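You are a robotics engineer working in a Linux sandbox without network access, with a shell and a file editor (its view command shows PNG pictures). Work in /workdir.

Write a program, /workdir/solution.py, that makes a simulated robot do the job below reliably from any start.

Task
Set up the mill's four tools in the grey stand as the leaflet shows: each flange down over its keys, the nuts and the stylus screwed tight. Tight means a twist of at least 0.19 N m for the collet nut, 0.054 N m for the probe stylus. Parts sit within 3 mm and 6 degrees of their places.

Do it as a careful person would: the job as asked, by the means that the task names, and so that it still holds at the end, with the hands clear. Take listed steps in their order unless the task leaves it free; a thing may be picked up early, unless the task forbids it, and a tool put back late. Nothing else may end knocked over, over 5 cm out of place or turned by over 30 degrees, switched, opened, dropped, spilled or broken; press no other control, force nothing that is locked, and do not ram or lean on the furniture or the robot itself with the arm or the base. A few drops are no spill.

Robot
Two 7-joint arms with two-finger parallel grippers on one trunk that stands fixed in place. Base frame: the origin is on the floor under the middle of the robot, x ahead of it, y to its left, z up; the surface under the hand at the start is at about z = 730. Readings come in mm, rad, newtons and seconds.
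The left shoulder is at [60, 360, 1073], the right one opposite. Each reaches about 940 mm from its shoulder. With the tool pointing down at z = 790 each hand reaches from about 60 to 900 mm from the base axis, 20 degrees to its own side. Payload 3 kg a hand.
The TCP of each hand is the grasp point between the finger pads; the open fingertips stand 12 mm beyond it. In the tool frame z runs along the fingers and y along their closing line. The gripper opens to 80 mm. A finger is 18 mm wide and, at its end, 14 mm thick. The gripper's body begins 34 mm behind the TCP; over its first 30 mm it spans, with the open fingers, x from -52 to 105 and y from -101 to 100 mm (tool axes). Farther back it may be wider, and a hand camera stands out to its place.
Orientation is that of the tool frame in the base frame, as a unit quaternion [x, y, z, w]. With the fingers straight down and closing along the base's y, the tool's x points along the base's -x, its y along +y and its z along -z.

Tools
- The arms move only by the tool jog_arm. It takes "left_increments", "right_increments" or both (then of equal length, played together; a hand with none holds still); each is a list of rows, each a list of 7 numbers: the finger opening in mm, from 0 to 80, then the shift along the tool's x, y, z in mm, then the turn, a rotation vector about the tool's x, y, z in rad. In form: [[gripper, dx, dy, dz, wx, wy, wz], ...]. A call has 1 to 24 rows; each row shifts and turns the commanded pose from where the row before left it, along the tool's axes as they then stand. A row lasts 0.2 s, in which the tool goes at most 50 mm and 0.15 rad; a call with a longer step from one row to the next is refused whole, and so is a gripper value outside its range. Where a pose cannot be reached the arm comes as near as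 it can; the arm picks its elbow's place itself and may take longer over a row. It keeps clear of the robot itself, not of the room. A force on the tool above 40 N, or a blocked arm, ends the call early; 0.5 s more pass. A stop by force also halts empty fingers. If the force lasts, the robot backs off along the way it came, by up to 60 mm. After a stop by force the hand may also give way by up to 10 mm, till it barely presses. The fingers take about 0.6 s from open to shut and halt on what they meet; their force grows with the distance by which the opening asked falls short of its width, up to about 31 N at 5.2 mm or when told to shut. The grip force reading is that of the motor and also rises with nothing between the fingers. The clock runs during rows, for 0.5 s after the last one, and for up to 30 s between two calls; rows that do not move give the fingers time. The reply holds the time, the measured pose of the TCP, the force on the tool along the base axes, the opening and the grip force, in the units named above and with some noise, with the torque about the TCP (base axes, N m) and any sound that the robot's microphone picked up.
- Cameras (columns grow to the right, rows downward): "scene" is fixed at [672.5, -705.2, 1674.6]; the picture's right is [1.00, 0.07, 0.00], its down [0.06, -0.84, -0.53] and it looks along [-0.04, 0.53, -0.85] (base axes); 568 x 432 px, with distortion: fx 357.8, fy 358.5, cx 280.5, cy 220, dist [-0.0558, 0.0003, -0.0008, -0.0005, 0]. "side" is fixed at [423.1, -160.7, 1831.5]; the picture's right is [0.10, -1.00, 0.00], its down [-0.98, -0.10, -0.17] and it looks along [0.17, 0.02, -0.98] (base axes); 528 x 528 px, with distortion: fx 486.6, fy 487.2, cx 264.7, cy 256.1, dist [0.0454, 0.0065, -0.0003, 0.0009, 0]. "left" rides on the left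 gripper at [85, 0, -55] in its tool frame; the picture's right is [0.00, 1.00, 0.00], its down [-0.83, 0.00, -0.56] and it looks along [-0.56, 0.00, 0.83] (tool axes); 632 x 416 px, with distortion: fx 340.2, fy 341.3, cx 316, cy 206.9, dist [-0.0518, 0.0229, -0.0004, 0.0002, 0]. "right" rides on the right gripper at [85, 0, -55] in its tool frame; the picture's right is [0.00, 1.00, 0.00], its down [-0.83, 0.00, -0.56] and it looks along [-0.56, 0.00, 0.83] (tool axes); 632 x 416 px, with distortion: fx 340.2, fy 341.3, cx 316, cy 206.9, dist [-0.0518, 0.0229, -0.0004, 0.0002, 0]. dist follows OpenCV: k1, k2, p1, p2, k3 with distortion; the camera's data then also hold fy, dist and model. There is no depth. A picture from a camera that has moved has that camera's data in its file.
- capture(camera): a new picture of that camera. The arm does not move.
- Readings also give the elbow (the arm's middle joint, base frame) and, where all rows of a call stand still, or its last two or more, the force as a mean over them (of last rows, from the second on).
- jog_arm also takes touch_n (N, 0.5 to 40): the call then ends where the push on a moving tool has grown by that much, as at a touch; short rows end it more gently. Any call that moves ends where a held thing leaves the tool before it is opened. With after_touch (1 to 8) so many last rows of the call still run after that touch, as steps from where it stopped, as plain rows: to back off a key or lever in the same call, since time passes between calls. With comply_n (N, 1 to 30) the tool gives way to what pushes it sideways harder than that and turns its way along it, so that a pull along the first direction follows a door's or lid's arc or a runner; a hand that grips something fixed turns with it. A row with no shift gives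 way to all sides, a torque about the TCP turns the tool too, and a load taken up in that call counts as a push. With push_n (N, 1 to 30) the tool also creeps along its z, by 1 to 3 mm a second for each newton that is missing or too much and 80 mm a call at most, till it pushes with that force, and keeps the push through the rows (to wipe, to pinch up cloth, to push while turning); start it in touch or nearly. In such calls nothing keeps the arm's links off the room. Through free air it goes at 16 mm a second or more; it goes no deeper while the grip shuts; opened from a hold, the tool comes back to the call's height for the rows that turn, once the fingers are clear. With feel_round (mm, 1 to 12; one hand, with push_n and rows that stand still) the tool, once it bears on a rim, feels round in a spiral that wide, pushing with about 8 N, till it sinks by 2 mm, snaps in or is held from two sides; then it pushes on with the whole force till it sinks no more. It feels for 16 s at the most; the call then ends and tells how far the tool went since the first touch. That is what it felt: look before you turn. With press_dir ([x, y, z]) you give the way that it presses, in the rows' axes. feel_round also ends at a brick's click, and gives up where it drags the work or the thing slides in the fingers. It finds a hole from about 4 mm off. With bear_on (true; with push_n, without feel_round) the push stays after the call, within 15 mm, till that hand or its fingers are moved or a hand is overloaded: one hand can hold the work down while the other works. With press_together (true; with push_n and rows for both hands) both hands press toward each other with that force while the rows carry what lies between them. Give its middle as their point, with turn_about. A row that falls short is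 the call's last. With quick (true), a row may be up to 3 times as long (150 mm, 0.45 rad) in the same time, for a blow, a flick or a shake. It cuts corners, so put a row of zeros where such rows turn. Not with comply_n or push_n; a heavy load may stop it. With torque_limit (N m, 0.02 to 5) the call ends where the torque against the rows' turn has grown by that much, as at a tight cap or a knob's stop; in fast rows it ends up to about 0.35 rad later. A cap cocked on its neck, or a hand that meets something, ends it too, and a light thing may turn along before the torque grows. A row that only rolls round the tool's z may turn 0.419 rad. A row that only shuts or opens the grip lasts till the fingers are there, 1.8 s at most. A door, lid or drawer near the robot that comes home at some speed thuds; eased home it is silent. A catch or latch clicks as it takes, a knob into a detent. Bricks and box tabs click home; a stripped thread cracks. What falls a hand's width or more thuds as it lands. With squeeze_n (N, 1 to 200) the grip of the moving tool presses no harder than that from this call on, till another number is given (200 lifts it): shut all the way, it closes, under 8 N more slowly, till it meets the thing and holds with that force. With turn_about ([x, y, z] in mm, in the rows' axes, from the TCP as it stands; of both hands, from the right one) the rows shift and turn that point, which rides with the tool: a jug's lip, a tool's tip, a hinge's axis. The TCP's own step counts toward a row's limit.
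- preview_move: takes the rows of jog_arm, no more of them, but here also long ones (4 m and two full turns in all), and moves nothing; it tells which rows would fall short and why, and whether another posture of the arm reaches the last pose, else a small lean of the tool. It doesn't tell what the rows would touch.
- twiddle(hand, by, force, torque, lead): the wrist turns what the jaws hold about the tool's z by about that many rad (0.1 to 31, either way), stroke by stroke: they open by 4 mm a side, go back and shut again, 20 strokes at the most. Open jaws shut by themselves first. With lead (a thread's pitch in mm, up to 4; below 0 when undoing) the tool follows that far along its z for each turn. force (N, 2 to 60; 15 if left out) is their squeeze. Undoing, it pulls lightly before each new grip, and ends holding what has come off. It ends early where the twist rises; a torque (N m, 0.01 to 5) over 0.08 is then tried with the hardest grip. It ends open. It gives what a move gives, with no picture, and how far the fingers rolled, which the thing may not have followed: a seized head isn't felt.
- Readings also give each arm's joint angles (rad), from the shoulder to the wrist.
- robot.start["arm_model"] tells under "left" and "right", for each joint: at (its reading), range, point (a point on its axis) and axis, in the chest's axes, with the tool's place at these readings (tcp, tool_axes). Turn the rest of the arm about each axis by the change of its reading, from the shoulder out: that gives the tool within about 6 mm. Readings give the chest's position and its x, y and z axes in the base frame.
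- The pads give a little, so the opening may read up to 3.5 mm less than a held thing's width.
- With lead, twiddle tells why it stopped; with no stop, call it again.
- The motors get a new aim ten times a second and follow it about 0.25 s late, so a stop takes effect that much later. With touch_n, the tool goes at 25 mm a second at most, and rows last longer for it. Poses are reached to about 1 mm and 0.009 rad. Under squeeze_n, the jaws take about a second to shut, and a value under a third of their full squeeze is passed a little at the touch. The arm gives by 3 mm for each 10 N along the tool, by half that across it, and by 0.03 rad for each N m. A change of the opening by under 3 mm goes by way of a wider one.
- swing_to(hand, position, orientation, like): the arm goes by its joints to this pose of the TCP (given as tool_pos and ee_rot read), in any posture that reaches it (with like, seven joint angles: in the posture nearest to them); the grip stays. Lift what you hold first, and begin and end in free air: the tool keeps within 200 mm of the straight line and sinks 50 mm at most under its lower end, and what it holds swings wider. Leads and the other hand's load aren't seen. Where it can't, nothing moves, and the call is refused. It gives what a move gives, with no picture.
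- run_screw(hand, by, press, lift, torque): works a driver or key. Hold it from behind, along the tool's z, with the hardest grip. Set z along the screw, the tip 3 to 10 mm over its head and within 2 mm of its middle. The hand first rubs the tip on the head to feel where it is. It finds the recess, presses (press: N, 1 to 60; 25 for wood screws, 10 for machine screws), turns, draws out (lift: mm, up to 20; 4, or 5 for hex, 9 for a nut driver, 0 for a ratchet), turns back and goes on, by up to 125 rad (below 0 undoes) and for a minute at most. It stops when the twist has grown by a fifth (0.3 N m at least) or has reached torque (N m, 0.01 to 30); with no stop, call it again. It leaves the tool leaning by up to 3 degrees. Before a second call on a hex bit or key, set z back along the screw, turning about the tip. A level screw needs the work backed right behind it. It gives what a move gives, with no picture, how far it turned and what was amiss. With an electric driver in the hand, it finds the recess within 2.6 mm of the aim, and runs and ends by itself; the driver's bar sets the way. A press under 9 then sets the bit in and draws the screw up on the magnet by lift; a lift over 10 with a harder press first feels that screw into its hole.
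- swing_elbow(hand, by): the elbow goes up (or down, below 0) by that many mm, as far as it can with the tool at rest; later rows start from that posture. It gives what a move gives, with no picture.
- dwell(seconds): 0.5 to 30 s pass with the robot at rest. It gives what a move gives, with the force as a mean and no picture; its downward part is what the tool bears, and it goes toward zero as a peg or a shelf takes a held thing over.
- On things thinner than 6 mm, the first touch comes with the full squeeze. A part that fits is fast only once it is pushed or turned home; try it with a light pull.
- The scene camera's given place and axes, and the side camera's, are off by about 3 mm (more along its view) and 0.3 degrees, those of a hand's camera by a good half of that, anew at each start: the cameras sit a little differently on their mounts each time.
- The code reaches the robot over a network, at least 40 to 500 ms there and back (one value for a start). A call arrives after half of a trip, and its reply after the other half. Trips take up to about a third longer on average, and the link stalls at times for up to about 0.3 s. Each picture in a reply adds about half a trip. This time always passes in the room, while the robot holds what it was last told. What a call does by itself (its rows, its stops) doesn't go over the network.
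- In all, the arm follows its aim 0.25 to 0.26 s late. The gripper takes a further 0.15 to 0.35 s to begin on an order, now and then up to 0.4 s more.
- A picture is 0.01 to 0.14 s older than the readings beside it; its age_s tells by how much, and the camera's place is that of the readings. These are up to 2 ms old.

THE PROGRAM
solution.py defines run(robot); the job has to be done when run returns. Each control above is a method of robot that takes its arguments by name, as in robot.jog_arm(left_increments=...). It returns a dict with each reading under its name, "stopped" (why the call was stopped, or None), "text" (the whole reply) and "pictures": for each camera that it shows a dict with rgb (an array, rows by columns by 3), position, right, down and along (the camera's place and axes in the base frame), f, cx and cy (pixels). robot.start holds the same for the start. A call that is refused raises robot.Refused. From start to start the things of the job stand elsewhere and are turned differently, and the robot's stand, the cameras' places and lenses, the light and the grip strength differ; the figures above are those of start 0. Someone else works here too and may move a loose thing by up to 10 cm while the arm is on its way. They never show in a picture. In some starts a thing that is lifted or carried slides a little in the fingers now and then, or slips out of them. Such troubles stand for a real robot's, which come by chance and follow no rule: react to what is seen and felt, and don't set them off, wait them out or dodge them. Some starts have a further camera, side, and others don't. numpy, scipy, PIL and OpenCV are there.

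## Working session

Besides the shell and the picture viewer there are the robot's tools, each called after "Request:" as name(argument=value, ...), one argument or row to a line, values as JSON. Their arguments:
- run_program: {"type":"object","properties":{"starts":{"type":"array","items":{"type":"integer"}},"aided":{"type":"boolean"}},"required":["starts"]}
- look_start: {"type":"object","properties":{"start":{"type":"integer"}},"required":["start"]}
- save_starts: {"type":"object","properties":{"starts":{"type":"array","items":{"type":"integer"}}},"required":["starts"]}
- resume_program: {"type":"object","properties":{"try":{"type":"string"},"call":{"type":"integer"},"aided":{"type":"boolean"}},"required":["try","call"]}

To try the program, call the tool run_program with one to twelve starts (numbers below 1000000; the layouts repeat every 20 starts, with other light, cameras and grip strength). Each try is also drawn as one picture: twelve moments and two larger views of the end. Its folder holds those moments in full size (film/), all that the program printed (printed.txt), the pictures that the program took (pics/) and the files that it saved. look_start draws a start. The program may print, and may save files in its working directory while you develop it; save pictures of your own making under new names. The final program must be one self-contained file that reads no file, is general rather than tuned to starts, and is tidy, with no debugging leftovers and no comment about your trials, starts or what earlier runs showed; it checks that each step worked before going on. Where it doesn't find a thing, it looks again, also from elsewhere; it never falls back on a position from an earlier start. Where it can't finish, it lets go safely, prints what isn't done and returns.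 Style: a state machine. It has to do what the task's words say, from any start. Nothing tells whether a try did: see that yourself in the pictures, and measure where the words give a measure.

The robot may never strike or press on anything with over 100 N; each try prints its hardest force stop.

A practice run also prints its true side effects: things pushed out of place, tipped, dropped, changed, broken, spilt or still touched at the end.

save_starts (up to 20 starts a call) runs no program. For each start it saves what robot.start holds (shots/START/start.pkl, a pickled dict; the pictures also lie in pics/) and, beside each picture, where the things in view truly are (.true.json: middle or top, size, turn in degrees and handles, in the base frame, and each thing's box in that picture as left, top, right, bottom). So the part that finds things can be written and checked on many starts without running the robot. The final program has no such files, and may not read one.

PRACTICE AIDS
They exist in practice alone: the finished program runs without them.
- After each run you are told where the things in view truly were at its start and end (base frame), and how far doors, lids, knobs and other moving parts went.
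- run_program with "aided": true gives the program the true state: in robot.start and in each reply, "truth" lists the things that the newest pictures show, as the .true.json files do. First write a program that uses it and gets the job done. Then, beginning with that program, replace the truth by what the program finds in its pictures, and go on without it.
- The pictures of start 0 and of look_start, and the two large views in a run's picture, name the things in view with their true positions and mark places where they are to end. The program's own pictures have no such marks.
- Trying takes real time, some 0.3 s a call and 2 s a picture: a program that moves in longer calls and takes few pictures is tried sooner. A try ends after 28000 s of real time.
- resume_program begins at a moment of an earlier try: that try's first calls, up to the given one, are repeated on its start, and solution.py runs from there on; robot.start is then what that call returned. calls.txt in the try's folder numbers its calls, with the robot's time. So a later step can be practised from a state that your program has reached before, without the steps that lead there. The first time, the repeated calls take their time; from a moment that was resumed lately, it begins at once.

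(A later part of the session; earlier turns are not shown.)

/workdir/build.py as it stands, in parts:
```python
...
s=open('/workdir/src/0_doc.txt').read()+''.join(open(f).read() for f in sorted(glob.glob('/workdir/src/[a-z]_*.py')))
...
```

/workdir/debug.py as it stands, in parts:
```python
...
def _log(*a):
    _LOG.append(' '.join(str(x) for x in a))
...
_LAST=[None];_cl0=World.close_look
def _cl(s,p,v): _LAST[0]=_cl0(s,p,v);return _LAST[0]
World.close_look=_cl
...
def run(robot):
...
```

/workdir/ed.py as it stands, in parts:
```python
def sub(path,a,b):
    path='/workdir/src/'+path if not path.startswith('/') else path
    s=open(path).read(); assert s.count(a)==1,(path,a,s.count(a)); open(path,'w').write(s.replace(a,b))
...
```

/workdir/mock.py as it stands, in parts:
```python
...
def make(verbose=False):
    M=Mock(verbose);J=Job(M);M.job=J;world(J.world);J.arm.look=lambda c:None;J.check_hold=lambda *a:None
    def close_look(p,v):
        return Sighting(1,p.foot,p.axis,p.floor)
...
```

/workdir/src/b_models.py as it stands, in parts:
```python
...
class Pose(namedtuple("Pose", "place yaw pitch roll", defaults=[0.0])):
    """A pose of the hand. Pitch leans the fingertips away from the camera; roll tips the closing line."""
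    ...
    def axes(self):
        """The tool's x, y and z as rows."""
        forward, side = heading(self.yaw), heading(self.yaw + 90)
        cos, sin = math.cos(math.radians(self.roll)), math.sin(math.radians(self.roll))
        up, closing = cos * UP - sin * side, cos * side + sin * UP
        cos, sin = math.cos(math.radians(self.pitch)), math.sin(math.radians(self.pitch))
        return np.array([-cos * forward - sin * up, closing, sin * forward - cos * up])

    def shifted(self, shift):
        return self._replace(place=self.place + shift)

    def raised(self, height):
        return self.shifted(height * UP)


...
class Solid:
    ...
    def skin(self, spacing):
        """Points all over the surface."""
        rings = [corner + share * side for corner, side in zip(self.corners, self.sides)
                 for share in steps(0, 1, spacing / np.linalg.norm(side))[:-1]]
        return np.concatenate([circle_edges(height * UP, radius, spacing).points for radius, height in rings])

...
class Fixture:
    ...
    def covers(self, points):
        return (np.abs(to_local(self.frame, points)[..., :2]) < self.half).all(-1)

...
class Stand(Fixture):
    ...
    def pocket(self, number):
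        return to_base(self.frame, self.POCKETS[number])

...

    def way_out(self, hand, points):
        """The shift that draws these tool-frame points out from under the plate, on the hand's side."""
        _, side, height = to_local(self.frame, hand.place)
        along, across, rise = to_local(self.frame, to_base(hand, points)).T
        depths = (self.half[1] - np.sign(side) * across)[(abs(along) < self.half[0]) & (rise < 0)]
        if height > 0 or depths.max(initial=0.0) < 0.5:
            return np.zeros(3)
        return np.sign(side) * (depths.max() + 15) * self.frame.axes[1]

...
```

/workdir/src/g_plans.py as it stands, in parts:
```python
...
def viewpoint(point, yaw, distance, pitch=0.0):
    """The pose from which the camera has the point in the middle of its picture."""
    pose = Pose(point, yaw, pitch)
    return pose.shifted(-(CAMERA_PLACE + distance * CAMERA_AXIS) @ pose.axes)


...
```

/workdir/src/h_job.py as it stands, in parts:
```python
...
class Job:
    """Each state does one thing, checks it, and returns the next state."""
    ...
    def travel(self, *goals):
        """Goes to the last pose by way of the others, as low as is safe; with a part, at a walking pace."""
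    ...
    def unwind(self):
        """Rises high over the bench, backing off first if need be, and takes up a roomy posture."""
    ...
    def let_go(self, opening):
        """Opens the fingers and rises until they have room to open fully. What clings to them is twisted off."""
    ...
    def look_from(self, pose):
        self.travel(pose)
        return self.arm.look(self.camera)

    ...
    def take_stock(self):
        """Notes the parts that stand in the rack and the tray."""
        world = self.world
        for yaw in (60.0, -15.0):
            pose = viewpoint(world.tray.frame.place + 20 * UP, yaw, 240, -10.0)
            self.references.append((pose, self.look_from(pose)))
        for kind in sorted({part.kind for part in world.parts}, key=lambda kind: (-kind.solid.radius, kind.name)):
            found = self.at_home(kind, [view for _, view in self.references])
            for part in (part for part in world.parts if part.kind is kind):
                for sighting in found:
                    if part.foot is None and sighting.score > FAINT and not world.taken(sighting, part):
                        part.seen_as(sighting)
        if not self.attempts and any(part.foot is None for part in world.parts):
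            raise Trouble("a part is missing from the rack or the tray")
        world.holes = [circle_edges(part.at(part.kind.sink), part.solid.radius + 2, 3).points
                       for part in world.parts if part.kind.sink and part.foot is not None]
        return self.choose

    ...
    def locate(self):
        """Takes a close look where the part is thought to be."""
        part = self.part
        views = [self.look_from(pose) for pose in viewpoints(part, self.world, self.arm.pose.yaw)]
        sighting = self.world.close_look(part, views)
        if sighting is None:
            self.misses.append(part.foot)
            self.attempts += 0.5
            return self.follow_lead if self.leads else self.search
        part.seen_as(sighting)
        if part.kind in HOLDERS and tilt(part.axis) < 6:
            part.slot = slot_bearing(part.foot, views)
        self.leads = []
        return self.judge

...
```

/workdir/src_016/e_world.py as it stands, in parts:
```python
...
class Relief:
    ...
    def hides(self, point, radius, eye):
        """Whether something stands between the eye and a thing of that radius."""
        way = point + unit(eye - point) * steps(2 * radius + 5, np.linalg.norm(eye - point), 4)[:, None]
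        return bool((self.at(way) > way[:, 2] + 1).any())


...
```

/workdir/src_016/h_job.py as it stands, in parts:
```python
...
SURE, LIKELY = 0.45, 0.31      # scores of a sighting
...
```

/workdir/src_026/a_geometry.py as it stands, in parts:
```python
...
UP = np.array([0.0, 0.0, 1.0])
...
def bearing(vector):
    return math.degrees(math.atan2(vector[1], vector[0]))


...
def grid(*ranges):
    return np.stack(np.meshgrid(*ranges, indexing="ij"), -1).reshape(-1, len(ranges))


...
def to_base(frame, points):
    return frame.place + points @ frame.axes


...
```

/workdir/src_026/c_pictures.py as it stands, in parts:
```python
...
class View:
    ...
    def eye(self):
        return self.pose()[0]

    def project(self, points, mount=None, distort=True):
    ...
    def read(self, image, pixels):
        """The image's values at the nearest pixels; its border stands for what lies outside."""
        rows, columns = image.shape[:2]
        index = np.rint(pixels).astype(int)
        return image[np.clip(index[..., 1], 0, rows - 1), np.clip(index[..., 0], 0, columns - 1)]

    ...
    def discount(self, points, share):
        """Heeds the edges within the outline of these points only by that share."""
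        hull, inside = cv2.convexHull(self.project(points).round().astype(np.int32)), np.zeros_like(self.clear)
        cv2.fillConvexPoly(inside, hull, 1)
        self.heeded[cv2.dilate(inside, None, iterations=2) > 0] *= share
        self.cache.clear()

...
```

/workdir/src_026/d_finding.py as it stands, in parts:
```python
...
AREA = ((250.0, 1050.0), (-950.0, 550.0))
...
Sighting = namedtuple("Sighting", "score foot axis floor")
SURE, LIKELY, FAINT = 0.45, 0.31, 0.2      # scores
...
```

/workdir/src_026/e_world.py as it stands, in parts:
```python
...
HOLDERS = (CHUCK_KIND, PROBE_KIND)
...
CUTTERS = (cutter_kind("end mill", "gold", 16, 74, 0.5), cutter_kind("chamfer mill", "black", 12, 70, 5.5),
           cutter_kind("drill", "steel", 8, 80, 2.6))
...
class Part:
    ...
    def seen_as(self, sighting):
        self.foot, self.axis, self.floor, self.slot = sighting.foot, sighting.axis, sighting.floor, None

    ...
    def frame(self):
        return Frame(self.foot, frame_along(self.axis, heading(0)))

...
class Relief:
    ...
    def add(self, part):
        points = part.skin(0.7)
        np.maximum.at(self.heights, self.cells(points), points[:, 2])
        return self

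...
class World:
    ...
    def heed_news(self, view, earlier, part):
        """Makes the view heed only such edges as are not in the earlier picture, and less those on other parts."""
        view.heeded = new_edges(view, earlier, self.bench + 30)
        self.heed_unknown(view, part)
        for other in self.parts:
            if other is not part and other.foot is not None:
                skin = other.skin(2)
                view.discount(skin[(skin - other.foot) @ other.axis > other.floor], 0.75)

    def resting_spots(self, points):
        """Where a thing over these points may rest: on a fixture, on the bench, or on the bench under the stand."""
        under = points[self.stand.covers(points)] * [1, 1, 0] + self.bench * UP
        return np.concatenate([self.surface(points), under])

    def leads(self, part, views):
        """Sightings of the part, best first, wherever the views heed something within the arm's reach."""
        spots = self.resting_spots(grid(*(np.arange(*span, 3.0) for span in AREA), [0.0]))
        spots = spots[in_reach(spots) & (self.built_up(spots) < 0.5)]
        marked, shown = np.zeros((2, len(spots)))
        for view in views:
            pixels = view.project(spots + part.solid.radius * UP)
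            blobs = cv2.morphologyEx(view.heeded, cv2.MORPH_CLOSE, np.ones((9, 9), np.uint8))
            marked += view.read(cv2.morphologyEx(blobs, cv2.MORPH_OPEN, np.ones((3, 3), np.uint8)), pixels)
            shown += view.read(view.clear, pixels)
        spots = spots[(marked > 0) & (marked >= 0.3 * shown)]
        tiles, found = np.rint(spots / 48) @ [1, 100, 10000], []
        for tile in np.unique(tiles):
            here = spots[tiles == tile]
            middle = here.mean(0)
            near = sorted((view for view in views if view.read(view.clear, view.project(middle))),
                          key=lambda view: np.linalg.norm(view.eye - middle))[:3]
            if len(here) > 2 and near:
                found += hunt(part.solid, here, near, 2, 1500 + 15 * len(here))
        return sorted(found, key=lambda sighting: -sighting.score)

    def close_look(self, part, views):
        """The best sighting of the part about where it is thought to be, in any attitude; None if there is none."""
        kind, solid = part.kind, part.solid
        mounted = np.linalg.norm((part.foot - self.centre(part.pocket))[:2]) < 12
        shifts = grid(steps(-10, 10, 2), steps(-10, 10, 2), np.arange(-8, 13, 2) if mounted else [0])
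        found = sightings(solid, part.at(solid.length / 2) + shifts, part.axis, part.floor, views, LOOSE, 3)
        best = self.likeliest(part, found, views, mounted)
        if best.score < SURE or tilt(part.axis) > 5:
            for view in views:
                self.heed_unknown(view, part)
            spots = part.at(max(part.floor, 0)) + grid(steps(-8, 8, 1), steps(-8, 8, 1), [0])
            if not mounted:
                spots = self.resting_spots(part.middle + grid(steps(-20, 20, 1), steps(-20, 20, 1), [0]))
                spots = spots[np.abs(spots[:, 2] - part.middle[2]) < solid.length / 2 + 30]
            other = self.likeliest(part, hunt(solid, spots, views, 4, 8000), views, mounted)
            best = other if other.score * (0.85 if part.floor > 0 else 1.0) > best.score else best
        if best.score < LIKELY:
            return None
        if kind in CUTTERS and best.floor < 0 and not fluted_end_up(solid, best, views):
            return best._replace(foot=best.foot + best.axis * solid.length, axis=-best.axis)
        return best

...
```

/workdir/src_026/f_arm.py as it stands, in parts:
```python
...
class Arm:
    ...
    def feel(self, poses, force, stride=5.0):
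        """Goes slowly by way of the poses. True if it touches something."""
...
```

View /workdir/v/b.png

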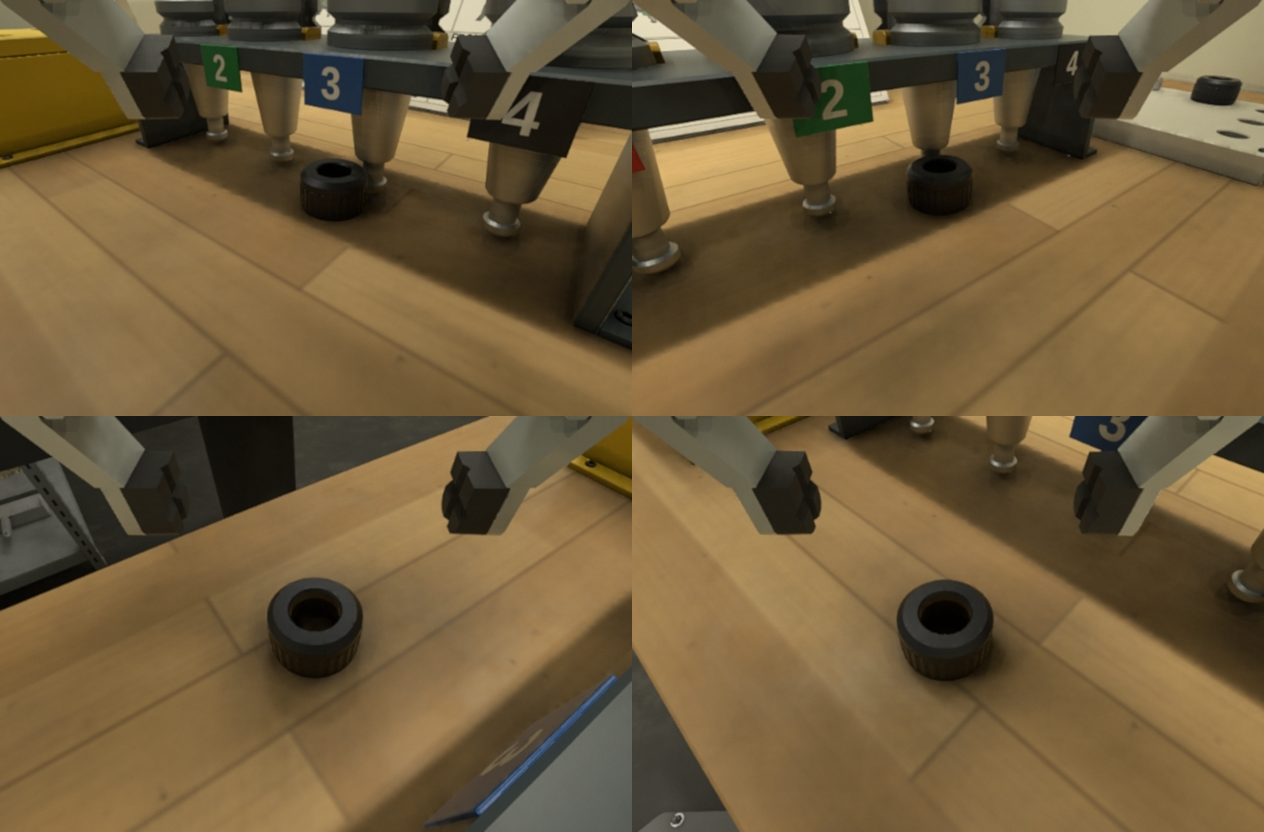

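```bash
cd /workdir && python - <<'E'
from ed import *
sub('b_models.py','''    def way_out(self, hand, points):''','''    def hides(self, points, eye):
        """Which points are out of the eye's sight behind the plate."""
        share = (self.frame.place[2] - 10 - points[..., 2:]) / (eye[2] - points[..., 2:])
        return (share[..., 0] > 0) & self.covers(points + share * (eye - points))

    def way_out(self, hand, points):''')
sub('e_world.py','''                view.discount(skin[(skin - other.foot) @ other.axis > other.floor], 0.75)
''','''                view.discount(skin[(skin - other.foot) @ other.axis > other.floor], 0.75)
                shank = skin[self.stand.hides(skin, self.stand.frame.place) & ~self.stand.hides(skin, view.eye)]
                if len(shank):
                    view.discount(shank, 0.0)
''')
sub('e_world.py','''        spots = self.resting_spots(grid(*(np.arange(*span, 3.0) for span in AREA), [0.0]))
''','''        def shows(view, places):
            middles = places + part.solid.radius * UP
            return view.read(view.clear, view.project(middles)) * ~self.stand.hides(middles, view.eye)

        spots = self.resting_spots(grid(*(np.arange(*span, 3.0) for span in AREA), [0.0]))
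''')
sub('e_world.py','''            pixels = view.project(spots + part.solid.radius * UP)
            blobs = cv2.morphologyEx(view.heeded, cv2.MORPH_CLOSE, np.ones((9, 9), np.uint8))
            marked += view.read(cv2.morphologyEx(blobs, cv2.MORPH_OPEN, np.ones((3, 3), np.uint8)), pixels)
            shown += view.read(view.clear, pixels)
''','''            blobs = cv2.morphologyEx(view.heeded, cv2.MORPH_CLOSE, np.ones((9, 9), np.uint8))
            blobs = cv2.morphologyEx(blobs, cv2.MORPH_OPEN, np.ones((3, 3), np.uint8))
            marked += shows(view, spots) * view.read(blobs, view.project(spots + part.solid.radius * UP))
            shown += shows(view, spots)
''')
sub('e_world.py','''            near = sorted((view for view in views if view.read(view.clear, view.project(middle))),
                          key=lambda view: np.linalg.norm(view.eye - middle))[:3]
''','''            near = sorted((view for view in views if shows(view, here).mean() > 0.5),
                          key=lambda view: np.linalg.norm(view.eye - middle))[:3]
''')
sub('e_world.py','''    def close_look(self, part, views):
        """The best sighting of the part about where it is thought to be, in any attitude; None if there is none."""
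''','''    def close_look(self, part, views, enough):
        """The best sighting of the part about where it is thought to be, in any attitude; None if there is none.

        `enough` is the score that will do anywhere but over its pocket.
        """
''')
sub('e_world.py','''        if best.score < LIKELY:
''','''        if best.score < (LIKELY if mounted else enough):
''')
sub('h_job.py','''self.world.close_look(part, views)''','''self.world.close_look(part, views, np.interp(self.attempts, (5, 15), (LIKELY, FAINT)))''')
sub('h_job.py','''        """Notes the parts that stand in the rack and the tray."""
        world = self.world
        for yaw in (60.0, -15.0):
            pose = viewpoint(world.tray.frame.place + 20 * UP, yaw, 240, -10.0)
            self.references.append((pose, self.look_from(pose)))
''','''        """Looks under the stand and at the tray, and notes the parts that stand in the rack and the tray."""
        world, stand = self.world, self.world.stand
        low = viewpoint(to_base(stand.frame, np.array([0, -30, -stand.height])), bearing(stand.frame.axes[1]), 290, 25.0)
        for pose in [low] + [viewpoint(world.tray.frame.place + 20 * UP, yaw, 240, -10.0) for yaw in (60.0, -15.0)]:
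            self.references.append((pose, self.look_from(pose)))
''')
sub('/workdir/debug.py','def _cl(s,p,v): _LAST[0]=_cl0(s,p,v)','def _cl(s,p,v,*a): _LAST[0]=_cl0(s,p,v,*a)')
sub('/workdir/mock.py','def close_look(p,v):','def close_look(p,v,*a):')
E
cat exp/e11.py | head -60
```

```text
def noise(A):
    A.go((670,-148,960,0),still=2)
    def mv(d,tag,**k):
        A.go((*(A.p+d),A.yaw),tag=tag,**k)
    for i in range(4): A.last=A.r.dwell(seconds=1);A.show('dwell')
    for i in range(5): A.play([(A.p,A.yaw,0,A.grip)],'zero')
    for i in range(6): mv([0.3,0,0],'x+.3')
    for i in range(6): mv([-0.3,0,0],'x-.3')
    for i in range(6): mv([0,0.3,0],'y+.3')
    for i in range(6): mv([0,-0.3,0],'y-.3')
    for i in range(10): mv([0,0,-3],'z-3')
    for i in range(4): mv([0,0,30],'z+30');mv([0,0,-30],'z-30')
    for i in range(4): mv([0,0,10],'z+10');mv([0,0,-10],'z-10 touch',step=2,touch_n=5)
    for i in range(4): mv([0,-200,0],'y-200',still=2);mv([0,200,0],'y+200',still=2)
    for i in range(4): A.last=A.r.dwell(seconds=1);A.show('dwell')
def curve(A,n,deg):
    for i in range(n):
        A.last=A.r.jog_arm(right_increments=[[0,0,0,0,0,0,math.radians(deg)/2]]*2+[[0,0,0,0,0,0,0]]*2);A.yaw-=deg;A.R=A.R@Rot.from_rotvec([0,0,math.radians(deg)]).as_matrix()
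        t0=A.g('ft_torque')[2];tx=[l for l in A.last['text'].split('\n') if 'heard' in l or 'stopped' in l]
        ts=[]
        for j in range(2):
            A.last=A.r.dwell(seconds=0.5);ts.append(A.g('ft_torque')[2]);tx+=[l for l in A.last['text'].split('\n') if 'heard' in l]
        print('curve yaw %.0f'%A.yaw,t0,ts,tx)
        if i%5==4: A.snap('curve','nut','stylus')
def torque(A):
    holder(A,0,559,91,-125);holder(A,3,641,173,-75)
    small(A,'K0','large',0,547,-512,781,40,0,0,955,925,890,4)
    t=A.snap('x');A.go((600,-512,960,0));t=A.snap('x');n=near(t,'nut',(607,-512))['centre']
    small(A,'N0','nut',0,n[0],n[1],779,54,90,150,960,925,899,4,release=False);A.holding=None
    A.roll(110,rate=0.14,push_n=3,tag='start')
    strokes(A,0,lambda i:901,190,-80,52,0.12,10,'nut')
    A.snap('s','nut');A.hand(52);A.roll(A.yaw-190);A.hand(0)
    curve(A,40,3)
    A.hand(54);A.go((*PK[0],990))
    small(A,'Y','stylus',3,667,-578,769,28,0,90,960,930,912,3,release=False);A.holding=None
    A.roll(170,rate=0.14,push_n=2,tag='start')
    strokes(A,3,lambda i:918.5,190,-90,24,0.1,4,'stylus')
    A.snap('s','stylus');A.hand(24);A.roll(A.yaw-190);A.hand(0);A.roll(60)
    curve(A,40,5)
    A.hand(30);A.go((*PK[3],1000))
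def views(A,tag,name,near_xy=None):
    best=None
    for i,(y) in enumerate((-250,-600,60)):
        A.go((*A.p[:2],max(A.p[2],1000),A.yaw,A.pitch),(560,y,1050,0,-15),still=1);t=A.snap(f'{tag}_far{i}')
        c=[x for x in t if name in x['name'] and (near_xy is None or all(np.hypot(*(np.array(x['centre'][:2])-q))>3 for q in near_xy))]
        if c: best=c[0];break
    print('LANDED',tag,name,best and (best['centre'],best['yaw'],best['tilt'],best['foot_top_z']))
    return best
def drops(A,bottom,lane,speed):
    A.go((600,-512,960,0));t=A.snap('x')
    nuts=sorted([x['centre'][:2] for x in t if 'nut' in x['name']],key=lambda c:-c[1])
    parts=[('large',547,-512,781,40,0,35),('medium',547,-570,781,40,0,35),('small',547,-454,781,40,0,35),('end mill',667,-446,798,30,60,64),('chamfer',667,-490,794,26,60,60),('drill',667,-534,804,22,60,70),('stylus',667,-578,769,28,0,22)]+[('nut',*n,779,54,90,25) for n in nuts]
    known=[np.array(n,float) for n in nuts]
    for i,(n,x,y,zg,op,yaw,L) in enumerate(parts):
        try:
            A.go((x,y,980,yaw),(x,y,zg+30),grip=op,still=1);A.fix(n=1)
            A.go((x,y,zg),step=20,touch_n=8);A.hand(0)
            yd=[-60,-180,-300,-100,-220,-340,-260,-30,-140,-380][i]
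            z1=max(786,bottom)+L
            A.go((x,y,z1),step=25,tag='lift')
```

```bash
cd /workdir && python - <<'E'
from ed import *
sub('e_world.py','''                shank = skin[self.stand.hides(skin, self.stand.frame.place) & ~self.stand.hides(skin, view.eye)]
                if len(shank):
                    view.discount(shank, 0.0)
''','''                shank = self.stand.covers(skin) & (skin[:, 2] < self.stand.frame.place[2] - 12)
                if (shank & ~self.stand.hides(skin, view.eye)).any():
                    view.discount(skin[shank], 0.0)
''')
E
cat > exp/under.py <<'E'


# ======== practice: put parts under the stand
import random as _random
_done=set();_carry0=Job.carry
@functools.wraps(_carry0)
def _carry(s):
    key=(s.part.kind.name,s.part.pocket)
    if key in _done or s.part.kind in HOLDERS or s.hold.pitch: return _carry0(s)
    _done.add(key)
    if _random.random()>0.55: return _carry0(s)
    arm=s.arm;y=_random.uniform(-290,-90);spot=np.array([565,y,730.])
    pose=s.hold.pose(spot,0.0);s.travel(s.hold.pose(np.array([520,arm.pose.place[1],745.]),0.0),pose.raised(15));arm.feel([pose.raised(-1)],4)
    s.part.seen_as(Sighting(0,spot,UP,-1));s.let_go(s.grip.opening)
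    arm.grip=0.0;z=750 if s.part.kind not in CUTTERS else 746.5;p=-55 if z==750 else -50
    a=Pose(np.array([515,y+_random.uniform(-3,3),z]),180.0,p);s.travel(a.raised(20));arm.feel([a],5)
    x=_random.uniform(612,645)-s.part.solid.radius-12
    arm.feel([a._replace(place=np.r_[x,a.place[1:]])],8);arm.feel([a.shifted([30,0,5])],8)
    _log('  INJECT',np.array([x,y]));arm.grip=80.0;s.part.foot=None;s.unwind()
    return s.search
Job.carry=_carry
def _MAIN(J):
    _random.seed(int(J.robot.start['right_tool_pos'][0]*10+J.robot.start['left_tool_pos'][1]*1000));J.run()
E
python build.py debug.py && timeout 300 python mock.py | tail -1 && python build.py debug.py exp/under.py
```

```text
2157 lines
1023.1000000000678 541 19.59187388420105
2180 lines
```

Request:
run_program(
  starts=[40,41,42,43],
  aided=true,
)

```text
start 40: the program ran to its end; ended at 2301 s after 919 calls; force stops 0; side effects: none; picture: runs/028_start40/film.png
truly, at the start (base frame, mm): collet chuck middle [559.0, 173.0, 808.0], turned -65.0 degrees; large collet middle [547.0, -512.0, 763.0], turned -90.0 degrees; end mill middle [667.0, -446.0, 771.0], turned -90.0 degrees; collet chuck middle [559.0, 91.0, 808.0], turned -125.0 degrees; medium collet middle [547.0, -570.0, 763.0], turned -90.0 degrees; chamfer mill middle [667.0, -490.0, 769.0], turned -90.0 degrees; collet chuck middle [641.0, 91.0, 808.0], turned -30.0 degrees; small collet middle [547.0, -454.0, 763.0], turned -90.0 degrees; twist drill middle [667.0, -534.0, 774.0], turned -90.0 degrees; touch probe middle [641.0, 173.0, 818.0], turned -75.0 degrees; collet nut middle [602.0, -449.0, 766.0], turned -93.0 degrees; collet nut middle [596.0, -516.0, 766.0], turned -90.0 degrees; collet nut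 middle [607.0, -576.0, 766.0], turned -90.0 degrees; probe stylus middle [667.0, -578.0, 771.0], turned -90.0 degrees; toe strap middle [581.0, 433.0, 737.0], turned 3.0 degrees; setting block middle [730.0, 418.0, 748.0], turned 0.0 degrees
truly, at the end (base frame, mm): collet chuck middle [670.0, -232.0, 808.0], turned -90.0 degrees; large collet middle [670.0, -67.0, 878.0], turned 65.0 degrees; end mill middle [670.0, -67.0, 897.0], turned -75.0 degrees; collet chuck middle [670.0, -148.0, 808.0], turned -91.0 degrees; medium collet middle [670.0, -148.0, 878.0], turned -106.0 degrees; chamfer mill middle [670.0, -148.0, 895.0], turned -119.0 degrees; collet chuck middle [670.0, -67.0, 808.0], turned -91.0 degrees; small collet middle [670.0, -232.0, 878.0], turned -143.0 degrees; twist drill middle [666.0, -177.0, 734.0], turned -95.0 degrees; touch probe middle [670.0, -312.0, 818.0], turned -91.0 degrees; collet nut middle [670.0, -67.0, 885.0], turned -76.0 degrees; collet nut middle [670.0, -148.0, 885.0], turned -11.0 degrees; collet nut middle [607.0, -576.0, 766.0], turned -90.0 degrees; probe stylus middle [670.0, -312.0, 919.0], turned 38.0 degrees; toe strap middle [581.0, 505.0, 737.0], turned -2.0 degrees; toe strap middle [581.0, 433.0, 737.0], turned 3.0 degrees
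Trouble in carry (probe): it slipped out of the fingers
Trouble in carry (red collet): it slipped out of the fingers
Trouble in carry (end mill): it slipped out of the fingers
Trouble in set_down (end mill): the arm was stopped (blocked)
Trouble in recover (end mill): it found no way there; nothing moved
Trouble in recover (end mill): the arm was stopped (blocked)
Trouble in grasp (drill): there is no room to grip it
Trouble in grasp (drill): there is no room to grip it
Trouble in grasp (drill): there is no room to grip it
Trouble in grasp (drill): there is no room to grip it
Trouble in grasp (drill): there is no room to grip it
Trouble in grasp (drill): there is no room to grip it
Trouble in grasp (drill): there is no room to grip it
Trouble in grasp (drill): there is no room to grip it
Trouble in grasp (drill): there is no room to grip it
Trouble in grasp (drill): there is no room to grip it
Trouble in grasp (drill): there is no room to grip it
Trouble in grasp (drill): there is no room to grip it
Trouble in grasp (drill): there is no room to grip it
Trouble in carry (nut): the arm was stopped (blocked)
Trouble in carry (nut): the arm was stopped (blocked)
Trouble in recover (nut): it found no way there; nothing moved
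Not done: the drill of pocket 3
Not done: the nut of pocket 3
clock 2300.7 calls 917 pictures 168

start 41: the program ran to its end; ended at 2318 s after 934 calls; force stops 0; side effects: tl collet1 on the floor; picture: runs/028_start41/film.png
truly, at the start (base frame, mm): collet chuck middle [559.0, 173.0, 808.0], turned -65.0 degrees; large collet middle [547.0, -512.0, 763.0], turned -90.0 degrees; end mill middle [667.0, -446.0, 771.0], turned -90.0 degrees; collet chuck middle [559.0, 91.0, 808.0], turned -125.0 degrees; medium collet middle [547.0, -570.0, 763.0], turned -90.0 degrees; chamfer mill middle [667.0, -490.0, 769.0], turned -90.0 degrees; collet chuck middle [641.0, 91.0, 808.0], turned -30.0 degrees; small collet middle [547.0, -454.0, 763.0], turned -90.0 degrees; twist drill middle [667.0, -534.0, 774.0], turned -90.0 degrees; touch probe middle [641.0, 173.0, 818.0], turned -75.0 degrees; collet nut middle [597.0, -453.0, 766.0], turned -90.0 degrees; collet nut middle [607.0, -512.0, 766.0], turned -90.0 degrees; collet nut middle [622.0, -581.0, 766.0], turned -86.0 degrees; probe stylus middle [667.0, -578.0, 771.0], turned -90.0 degrees; toe strap middle [581.0, 433.0, 737.0], turned 3.0 degrees; setting block middle [730.0, 418.0, 748.0], turned 0.0 degrees
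truly, at the end (base frame, mm): collet chuck middle [670.0, -231.0, 808.0], turned -90.0 degrees; large collet middle [670.0, -67.0, 878.0], turned -76.0 degrees; end mill middle [670.0, -67.0, 897.0], turned -147.0 degrees; collet chuck middle [670.0, -150.0, 808.0], turned -90.0 degrees; medium collet middle [114.0, -363.0, 18.0], turned -42.0 degrees; chamfer mill middle [667.0, -490.0, 769.0], turned -90.0 degrees; collet chuck middle [670.0, -67.0, 808.0], turned -91.0 degrees; small collet middle [670.0, -231.0, 878.0], turned -90.0 degrees; twist drill middle [655.0, -185.0, 734.0], turned -107.0 degrees; touch probe middle [670.0, -313.0, 818.0], turned -91.0 degrees; collet nut middle [670.0, -67.0, 884.0], turned -97.0 degrees; collet nut middle [607.0, -512.0, 766.0], turned -90.0 degrees; collet nut middle [622.0, -581.0, 766.0], turned -86.0 degrees; probe stylus middle [670.0, -313.0, 919.0], turned -114.0 degrees; toe strap middle [581.0, 505.0, 737.0], turned -2.0 degrees; toe strap middle [581.0, 433.0, 737.0], turned 3.0 degrees
Trouble in carry (red collet): the arm was stopped (blocked)
Trouble in carry (green collet): the arm was stopped (blocked)
Trouble in recover (green collet): it found no way there; nothing moved
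Trouble in set_down (green collet): it slipped out of the fingers
Trouble in carry (blue collet): the arm was stopped (blocked)
Trouble in recover (blue collet): it found no way there; nothing moved
Trouble in carry (drill): it found no way there; nothing moved
Trouble in grasp (drill): there is no room to grip it
Trouble in grasp (drill): there is no room to grip it
Trouble in grasp (drill): there is no room to grip it
Trouble in grasp (drill): there is no room to grip it
Trouble in grasp (drill): there is no room to grip it
Trouble in grasp (drill): there is no room to grip it
Trouble in grasp (drill): there is no room to grip it
Trouble in grasp (drill): there is no room to grip it
Trouble in grasp (drill): there is no room to grip it
Trouble in grasp (drill): there is no room to grip it
Trouble in grasp (drill): there is no room to grip it
Trouble in grasp (drill): there is no room to grip it
Trouble in grasp (drill): there is no room to grip it
Not done: the green collet of pocket 2
Not done: the chamfer mill of pocket 2
Not done: the nut of pocket 2
Not done: the drill of pocket 3
Not done: the nut of pocket 3
clock 2317.6 calls 931 pictures 213

start 42: the program ran to its end; ended at 1991 s after 848 calls; force stops 0; side effects: none; picture: runs/028_start42/film.png
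truly, at the start (base frame, mm): collet chuck middle [559.0, 173.0, 808.0], turned -65.0 degrees; large collet middle [547.0, -512.0, 763.0], turned -90.0 degrees; end mill middle [667.0, -446.0, 771.0], turned -90.0 degrees; collet chuck middle [559.0, 91.0, 808.0], turned -125.0 degrees; medium collet middle [547.0, -570.0, 763.0], turned -90.0 degrees; chamfer mill middle [667.0, -490.0, 769.0], turned -90.0 degrees; collet chuck middle [641.0, 91.0, 808.0], turned -30.0 degrees; small collet middle [547.0, -454.0, 763.0], turned -90.0 degrees; twist drill middle [667.0, -534.0, 774.0], turned -90.0 degrees; touch probe middle [641.0, 173.0, 818.0], turned -75.0 degrees; collet nut middle [617.0, -449.0, 766.0], turned -92.0 degrees; collet nut middle [619.0, -512.0, 766.0], turned -84.0 degrees; collet nut middle [616.0, -582.0, 766.0], turned -94.0 degrees; probe stylus middle [667.0, -578.0, 771.0], turned -90.0 degrees; setting block middle [730.0, 418.0, 748.0], turned 0.0 degrees; knurled nut middle [730.0, 463.0, 752.0], turned -90.0 degrees
truly, at the end (base frame, mm): collet chuck middle [670.0, -230.0, 808.0], turned -90.0 degrees; large collet middle [670.0, -67.0, 878.0], turned -121.0 degrees; end mill middle [670.0, -67.0, 897.0], turned -151.0 degrees; collet chuck middle [670.0, -148.0, 808.0], turned -90.0 degrees; medium collet middle [640.0, -93.0, 747.0], turned -107.0 degrees; chamfer mill middle [667.0, -490.0, 769.0], turned -90.0 degrees; collet chuck middle [670.0, -67.0, 808.0], turned -91.0 degrees; small collet middle [647.0, -136.0, 747.0], turned -104.0 degrees; twist drill middle [667.0, -534.0, 774.0], turned -90.0 degrees; touch probe middle [670.0, -313.0, 818.0], turned -91.0 degrees; collet nut middle [670.0, -67.0, 884.0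], turned -131.0 degrees; collet nut middle [619.0, -512.0, 766.0], turned -84.0 degrees; collet nut middle [616.0, -582.0, 766.0], turned -94.0 degrees; probe stylus middle [670.0, -313.0, 919.0], turned -171.0 degrees; leaflet middle [944.0, -162.0, 863.0], turned -93.0 degrees; toe strap middle [581.0, 505.0, 737.0], turned -2.0 degrees
Trouble in carry (end mill): it slipped out of the fingers
Trouble in carry (nut): the arm was stopped (blocked)
Trouble in recover (nut): it found no way there; nothing moved
Not done: the green collet of pocket 2
Not done: the chamfer mill of pocket 2
Not done: the nut of pocket 2
Not done: the blue collet of pocket 3
Not done: the drill of pocket 3
Not done: the nut of pocket 3
clock 1991.1 calls 847 pictures 237

start 43: the program ran to its end; ended at 2051 s after 957 calls; force stops 0; side effects: none; picture: runs/028_start43/film.png
truly, at the start (base frame, mm): collet chuck middle [559.0, 173.0, 808.0], turned -65.0 degrees; large collet middle [547.0, -512.0, 763.0], turned -90.0 degrees; end mill middle [667.0, -446.0, 771.0], turned -90.0 degrees; collet chuck middle [559.0, 91.0, 808.0], turned -125.0 degrees; medium collet middle [547.0, -570.0, 763.0], turned -90.0 degrees; chamfer mill middle [667.0, -490.0, 769.0], turned -90.0 degrees; collet chuck middle [641.0, 91.0, 808.0], turned -30.0 degrees; small collet middle [547.0, -454.0, 763.0], turned -90.0 degrees; twist drill middle [667.0, -534.0, 774.0], turned -90.0 degrees; touch probe middle [641.0, 173.0, 818.0], turned -75.0 degrees; collet nut middle [604.0, -443.0, 766.0], turned -92.0 degrees; collet nut middle [616.0, -509.0, 766.0], turned -88.0 degrees; collet nut middle [610.0, -569.0, 766.0], turned -93.0 degrees; probe stylus middle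 [667.0, -578.0, 771.0], turned -90.0 degrees; toe strap middle [581.0, 433.0, 737.0], turned 3.0 degrees; setting block middle [730.0, 418.0, 748.0], turned 0.0 degrees
truly, at the end (base frame, mm): collet chuck middle [670.0, -230.0, 808.0], turned -91.0 degrees; large collet middle [670.0, -68.0, 878.0], turned -77.0 degrees; end mill middle [670.0, -68.0, 897.0], turned -122.0 degrees; collet chuck middle [670.0, -149.0, 808.0], turned -91.0 degrees; medium collet middle [670.0, -149.0, 878.0], turned -105.0 degrees; chamfer mill middle [670.0, -149.0, 895.0], turned 151.0 degrees; collet chuck middle [670.0, -68.0, 808.0], turned -91.0 degrees; small collet middle [670.0, -230.0, 878.0], turned -90.0 degrees; twist drill middle [669.0, -230.0, 900.0], turned -113.0 degrees; touch probe middle [670.0, -312.0, 818.0], turned -91.0 degrees; collet nut middle [670.0, -68.0, 885.0], turned -125.0 degrees; collet nut middle [670.0, -149.0, 885.0], turned -137.0 degrees; collet nut middle [670.0, -230.0, 885.0], turned -108.0 degrees; probe stylus middle [670.0, -312.0, 919.0], turned -58.0 degrees; toe strap middle [581.0, 505.0, 737.0], turned -2.0 degrees; toe strap middle [581.0, 433.0, 737.0], turned 3.0 degrees
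Trouble in carry (red collet): the arm was stopped (blocked)
Trouble in carry (green collet): the arm was stopped (blocked)
Trouble in carry (blue collet): the arm was stopped (blocked)
Trouble in recover (blue collet): it found no way there; nothing moved
Trouble in grasp (stylus): there is no room to grip it
Trouble in grasp (stylus): there is no room to grip it
clock 2051.2 calls 956 pictures 148
```

```bash
cd /workdir; python story.py 028_ -f | cut -c1-1100
```

```text
== runs/028_start40 clock 2298.1
  207.3 ('probe', 3) [640,173,819] G(30,0) !!it slipped out of the fingers@229.3 search miss(true [570,-307,813] t0) miss(true [570,-307,813] t0) miss(true [570,-307,813] t0) miss(true [570,-307,813] t0) miss(true [570,-307,813] t0) search miss(true [570,-307,813] t0) [570,-307,812] G(12,-2) held p0.0 [670,-312,818]
  393.4 ('red collet', 0) [547,-512,763] G(20,0) !!it slipped out of the fingers@411.0 search [568,-477,765] t82 b-115 lay(-5,0) [502,-227,741] t82 b-116 G(60,30) held p-52.1 [670,-67,877]
  603.6 ('end mill', 0) [667,-446,771] G(30,0) search [576,-255,738] t90 b79 lay(29,30) !!the arm was stopped (blocked)@693.7 !!it found no way there; nothing moved@695.2 !!the arm was stopped (blocked)@698.5 search [536,-300,738] t91 b-1 G(-1,-10) [670,-67,897]
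  866.2 ('drill', 2) [667,-534,774] G(20,0) INJ[618,-171] search [662,-177,734] t91 b-4 !!there is no room to grip it@966.5 [661,-177,734] t90 b-5(TRUE [666,-177,734] t90) !!there is no room to grip it@1015.9 [669,-177,734] t90 b-4 !!there is no room to grip it@1068.3 [665,-177,734] t90 b-5 !!there is no room to grip it@1112.4 [670,-178,734] t90 b-5 !!there is no room to grip it@1157.5 [662,-177,734] t90 b-4 !!there is no room to grip it@1203.3 [661,-177,734] t90 b-4(TRUE [666,-177,734] t90) !!there is no room to grip it@1254.7 [668,-177,734] t91 b-4 !!there is no room to grip it@1305.6 [663,-177,734] t90 b-4 !!there is no room to grip it@1350.8 [669,-176,734] t91 b-4 !!there is no room to grip it@1404.2 [664,-176,734] t91 b-4 !!there is no room to grip it@1449.9 [669,-177,734] t91 b-4 !!there is no room to grip it@1500.9 [666,-177,734] t90 b-5 !!there is no room to grip it@1546.3 [663,-177,734] t90 b-4 **GIVE UP**
  1768.0 ('nut', 1) [597,-516,766] G(50,0) INJ[599,-113] search [634,-104,742] G(184,-55) !!the arm was stopped (blocked)@1905.5 !!it found no way there; nothing moved@1907.6 [585,-105,742] G(8,25) screw [670,-148,885]
  2091.1 ('stylus', 3) [667,-578,771] G(20,0) INJ[607,-172] search [564,-203,737] t90 b-152 G(200,-50) screw [670,-312,919]
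== runs/028_start41 clock 2315.5
  237.3 ('red collet', 0) [548,-511,763] G(20,0) INJ[597,-234] search miss(true [623,-232,747] t0) [624,-232,747] G(176,-55) !!the arm was stopped (blocked)@352.8 [597,-232,747] G(0,30) [670,-66,878]
  421.6 ('green collet', 1) [548,-569,763] G(20,0) INJ[602,-188] search miss(true [630,-188,747] t0) miss(true [630,-188,747] t0) miss(true [630,-188,747] t0) miss(true [630,-188,747] t0) miss(true [630,-188,747] t0) search miss(true [630,-188,747] t0) miss(true [630,-188,747] t0) [631,-188,747] G(184,-55) !!the arm was stopped (blocked)@616.5 !!it found no way there; nothing moved@618.1 !!it slipped out of the fingers@620.8 search miss(true [114,-363,18] t180) miss(true [114,-363,18] t180) miss(true [114,-363,18] t180) miss(true [114,-363,18] t180) miss(true [114,-363,18] t180) search miss(true [114,-363,18] t180) miss(true [114,-363,18] t180) miss(true [114,-363,18] t180) miss(true [114,-363,18] t180) miss(true [114,-363,18] t180) search miss(true [114,-363,18] t180) miss(true [114,-363,18] t180) miss(true [114,-363,18] t180) miss(true [114,-363,18] t180) miss(true [114,-363,18] t180) search **GIVE UP**
  829.3 ('blue collet', 2) [547,-453,763] G(20,0) INJ[596,-159] search miss(true [623,-161,747] t0) miss(true [623,-161,747] t0) miss(true [623,-161,747] t0) miss(true [623,-161,747] t0) miss(true [623,-161,747] t0) search miss(true [623,-161,747] t0) [623,-160,747] G(176,-55) !!the arm was stopped (blocked)@1014.9 !!it found no way there; nothing moved@1018.5 [596,-159,747] G(0,30) held p30.3 [671,-231,878]
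  1078.7 ('end mill', 0) [668,-445,771] G(30,0) INJ[620,-277] search miss(true [643,-278,767] t0) [642,-276,767] lay(180,-55) [543,-278,767] G(20,0) held p0.0 rim4 [669,-66,897]
  1278.9 ('drill', 2) [667,-534,774] G(20,0) INJ[608,-173] search [653,-183,734] t90 b-17 !!there is no room to grip it@1380.1 [653,-184,734] t90 b-17 !!there is no room to grip it@1437.1 [654,-184,734] t90 b-17 !!there is no room to grip it@1493.5 [655,-185,734] t89 b-16 !!there is no room to grip it@1550.0 [653,-184,734] t90 b-17 !!there is no room to grip it@1593.1 [658,-186,734] t90 b-17 !!there is no room to grip it@1645.7 [654,-184,734] t90 b-17 !!there is no room to grip it@1696.9 [654,-185,734] t90 b-17 !!there is no room to grip it@1751.9 [656,-184,734] t90 b-17 !!there is no room to grip it@1806.9 [655,-184,734] t90 b-17 !!there is no room to grip it@1862.0 [653,-184,734] t90 b-17 !!there is no room to grip it@1916.3 [652,-184,735] t90 b-17 !!there is no room to grip it@1969.5 [654,-184,734] t90 b-17 !!there is no room to grip it@2025.6 **GIVE UP**
== runs/028_start42 clock 1988.0
  377.1 ('green collet', 1) [547,-570,763] G(20,0) INJ[614,-92] search miss(true [640,-93,747] t0) miss(true [640,-93,747] t0) miss(true [640,-93,747] t0) miss(true [640,-93,747] t0) miss(true [640,-93,747] t0) search miss(true [640,-93,747] t0) miss(true [640,-93,747] t0) miss(true [640,-93,747] t0) miss(true [640,-93,747] t0) miss(true [640,-93,747] t0) search miss(true [640,-93,747] t0) miss(true [640,-93,747] t0) miss(true [640,-93,747] t0) miss(true [640,-93,747] t0) miss(true [640,-93,747] t0) search miss(true [640,-93,747] t0) miss(true [640,-93,747] t0) miss(true [640,-93,747] t0) miss(true [640,-93,747] t0) miss(true [640,-93,747] t0) search miss(true [640,-93,747] t0) miss(true [640,-93,747] t0) miss(true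 [640,-93,747] t0) miss(true [640,-93,747] t0) miss(true [640,-93,747] t0) search **GIVE UP**
  832.6 ('blue collet', 2) [547,-454,763] G(20,0) INJ[619,-138] search miss(true [647,-136,747] t0) miss(true [647,-136,747] t0) miss(true [647,-136,747] t0) miss(true [647,-136,747] t0) miss(true [647,-136,747] t0) search miss(true [647,-136,747] t0) miss(true [647,-136,747] t0) miss(true [647,-136,747] t0) miss(true [647,-136,747] t0) miss(true [647,-136,747] t0) search miss(true [647,-136,747] t0) miss(true [647,-136,747] t0) miss(true [647,-136,747] t0) miss(true [647,-136,747] t0) miss(true [647,-136,747] t0) search miss(true [647,-136,747] t0) miss(true [647,-136,747] t0) miss(true [647,-136,747] t0) miss(true [647,-136,747] t0) miss(true [647,-136,747] t0) search miss(true [647,-136,747] t0) miss(true [647,-136,747] t0) miss(true [647,-136,747] t0) miss(true [647,-136,747] t0) miss(true [647,-136,747] t0) search **GIVE UP**
  1365.6 ('nut', 0) [618,-449,766] G(70,0) INJ[599,-196] search miss(true [636,-199,742] t0) [637,-199,742] G(176,-55) !!the arm was stopped (blocked)@1523.3 !!it found no way there; nothing moved@1525.0 [585,-200,742] G(8,25) screw [670,-67,885]
  1696.9 ('stylus', 3) [668,-578,771] G(40,0) INJ[594,-117] search miss(true [623,-111,737] t90) [624,-110,737] t90 b13 lay(189,-45) [513,-313,737] t90 b0 G(0,-20) [670,-313,921] screw [670,-313,919]
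== runs/028_start43 clock 2048.5
  443.3 ('blue collet', 2) [547,-454,763] G(20,0) INJ[603,-195] search miss(true [632,-195,747] t0) miss(true [632,-195,747] t0) miss(true [632,-195,747] t0) miss(true [632,-195,747] t0) miss(true [632,-195,747] t0) search miss(true [632,-195,747] t0) miss(true [632,-195,747] t0) miss(true [632,-195,747] t0) miss(true [632,-195,747] t0) [632,-195,747] G(176,-55) !!the arm was stopped (blocked)@670.0 !!it found no way there; nothing moved@671.9 [596,-194,747] G(0,30) held p30.1 [670,-230,878]
  884.8 ('nut', 0) [605,-442,766] G(40,0) INJ[612,-159] search [513,-119,742] G(20,0) screw [670,-68,885]
  1100.2 ('nut', 1) [616,-509,766] G(40,0) INJ[611,-110] search [611,-112,742] G(176,-50) [670,-148,891] screw [670,-149,885]
  1651.7 ('stylus', 3) [667,-578,771] G(20,0) INJ[611,-143] search miss(true [636,-145,737] t90) miss(true [636,-145,737] t90) miss(true [636,-145,737] t90) [637,-145,737] t90 b-6 !!there is no room to grip it@1772.8 [637,-145,737] t90 b-7 !!there is no room to grip it@1820.0 [637,-145,737] t90 b-7 lay(170,-55) [542,-144,737] t90 b-8 G(-8,-15) rim3 [670,-312,921] screw [670,-312,919]
```

```bash
cd /workdir && cat brief.sh; ./brief.sh 028_start41 600 630 300; echo; ./brief.sh 028_start40 640 705 300
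```

```text
#!/bin/bash
# brief.sh run from_clock to_clock
awk -v a=$2 -v b=$3 '{ if ($2 ~ /^#/) t=$1+0; if (t>=a && t<=b) print }' runs/$1/log.txt | grep -v 'STATE judge\|STATE choose\|picture' | sed 's/np.float64//g; s/array//g; s/\(\.[0-9]\)[0-9]\{3,\}/\1/g; s/(right hand): //; s/the force on the tool changed by as much as was asked.*/TOUCH/; s/ \+/ /g' | grep -v -E "${5:-^ [0-9.]+ #[0-9]+ [0-9]+ [^a-z]*(touch_n[^a-z]*)?yaw.*j7 [-0-9.]+ $}" | cut -c1-${4:-260}
 cpu grasp 11.7
 613.3 #301 STATE lift ('green collet', 1) att 11.5
 616.5 #303 STATE carry ('green collet', 1) att 11.5
 618.1 #304 6 [ 560.3 -187. 774. ] yaw -170 p -55 F [-1.5, 0.3, -0.5] Tz -0.02 op 23.6 j7 -0.644 ['right hand out of reach, approached as far as the arm can: row 3 (row 3: joint 5 at its end (1 is at the shoul']
 TROUBLE Trouble('the arm was stopped (blocked)')
 618.1 #304 STATE recover ('green collet', 1) att 11.5
 REFUSED swing_to it found no way there; nothing moved
 TROUBLE Refused('it found no way there; nothing moved')
 620.8 #305 STATE recover ('green collet', 1) att 12.5
 620.8 #305 STATE set_down ('green collet', 1) att 13.5
 623.5 #306 14 [ 577.1 -188.3 892.6] yaw -173 p -55 F [1.3, -1.3, -0.5] Tz 0.04 op 0.1 j7 -0.567 ['heard: thud, thud, thud, thud', 'stopped in row 10 the held thing left the tool; the commanded pose is now the measured one']
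 TROUBLE Dropped('it slipped out of the fingers')
 624.3 #307 STATE recover ('green collet', 1) att 13.5

 cpu search 15.2
 LEADS None [(0.68, ([ 575.7, -255.3, 738.1]), 90), (0.64, ([ 575.9, -254.7, 738.1]), 90), (0.4, ([528.3, 86. , 831.7]), 98), (0.39, ([528.4, 86.3, 833.9]), 77), (0.37, ([528.9, 163. , 831.2]), 82)]
 cpu search 15.2
 655.6 #350 STATE follow_lead ('end mill', 0) att 5
 655.6 #350 STATE locate ('end mill', 0) att 5
 SEEN judge 0.64 centre [ 576.2 -255.1 737.8] foot z 737.8 tilt 90.0 bearing 79 slot None TRUE [576.0, -255.0, 738.0] yaw -11.0 tilt 90 z [729.0, 747.0]
 676.6 #354 STATE grasp ('end mill', 0) att 6
 GRIP Pose(place=([ 568.5, -285. , 745.4]), yaw=(29.2), pitch=(30.0), roll=0.0) op 80 merit 0.2 hold Hold(foot=([ 7.9, -0. , 4.2]), axis=([-0.9, 0. , 0.5]), slot=None) None Pose(place=([ 490.5, -230.7, 745.4]), yaw=(-0.8), pitch=29.9, roll=0.0)
 690.7 #360 STATE lift ('end mill', 0) att 6
 693.7 #362 STATE set_down ('end mill', 0) att 6
 695.2 #363 5 [ 532.4 -271.8 762.3] yaw 22 p 30 F [-0.4, -0.3, -1.9] Tz 0.02 op 14.9 j7 -0.302 ['right hand out of reach, approached as far as the arm can: row 3 (row 3: joint 6 at its end (1 is at the shoul']
 TROUBLE Trouble('the arm was stopped (blocked)')
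 695.2 #363 STATE recover ('end mill', 0) att 6
 REFUSED swing_to it found no way there; nothing moved
 TROUBLE Refused('it found no way there; nothing moved')
 698.5 #364 STATE recover ('end mill', 0) att 7
```

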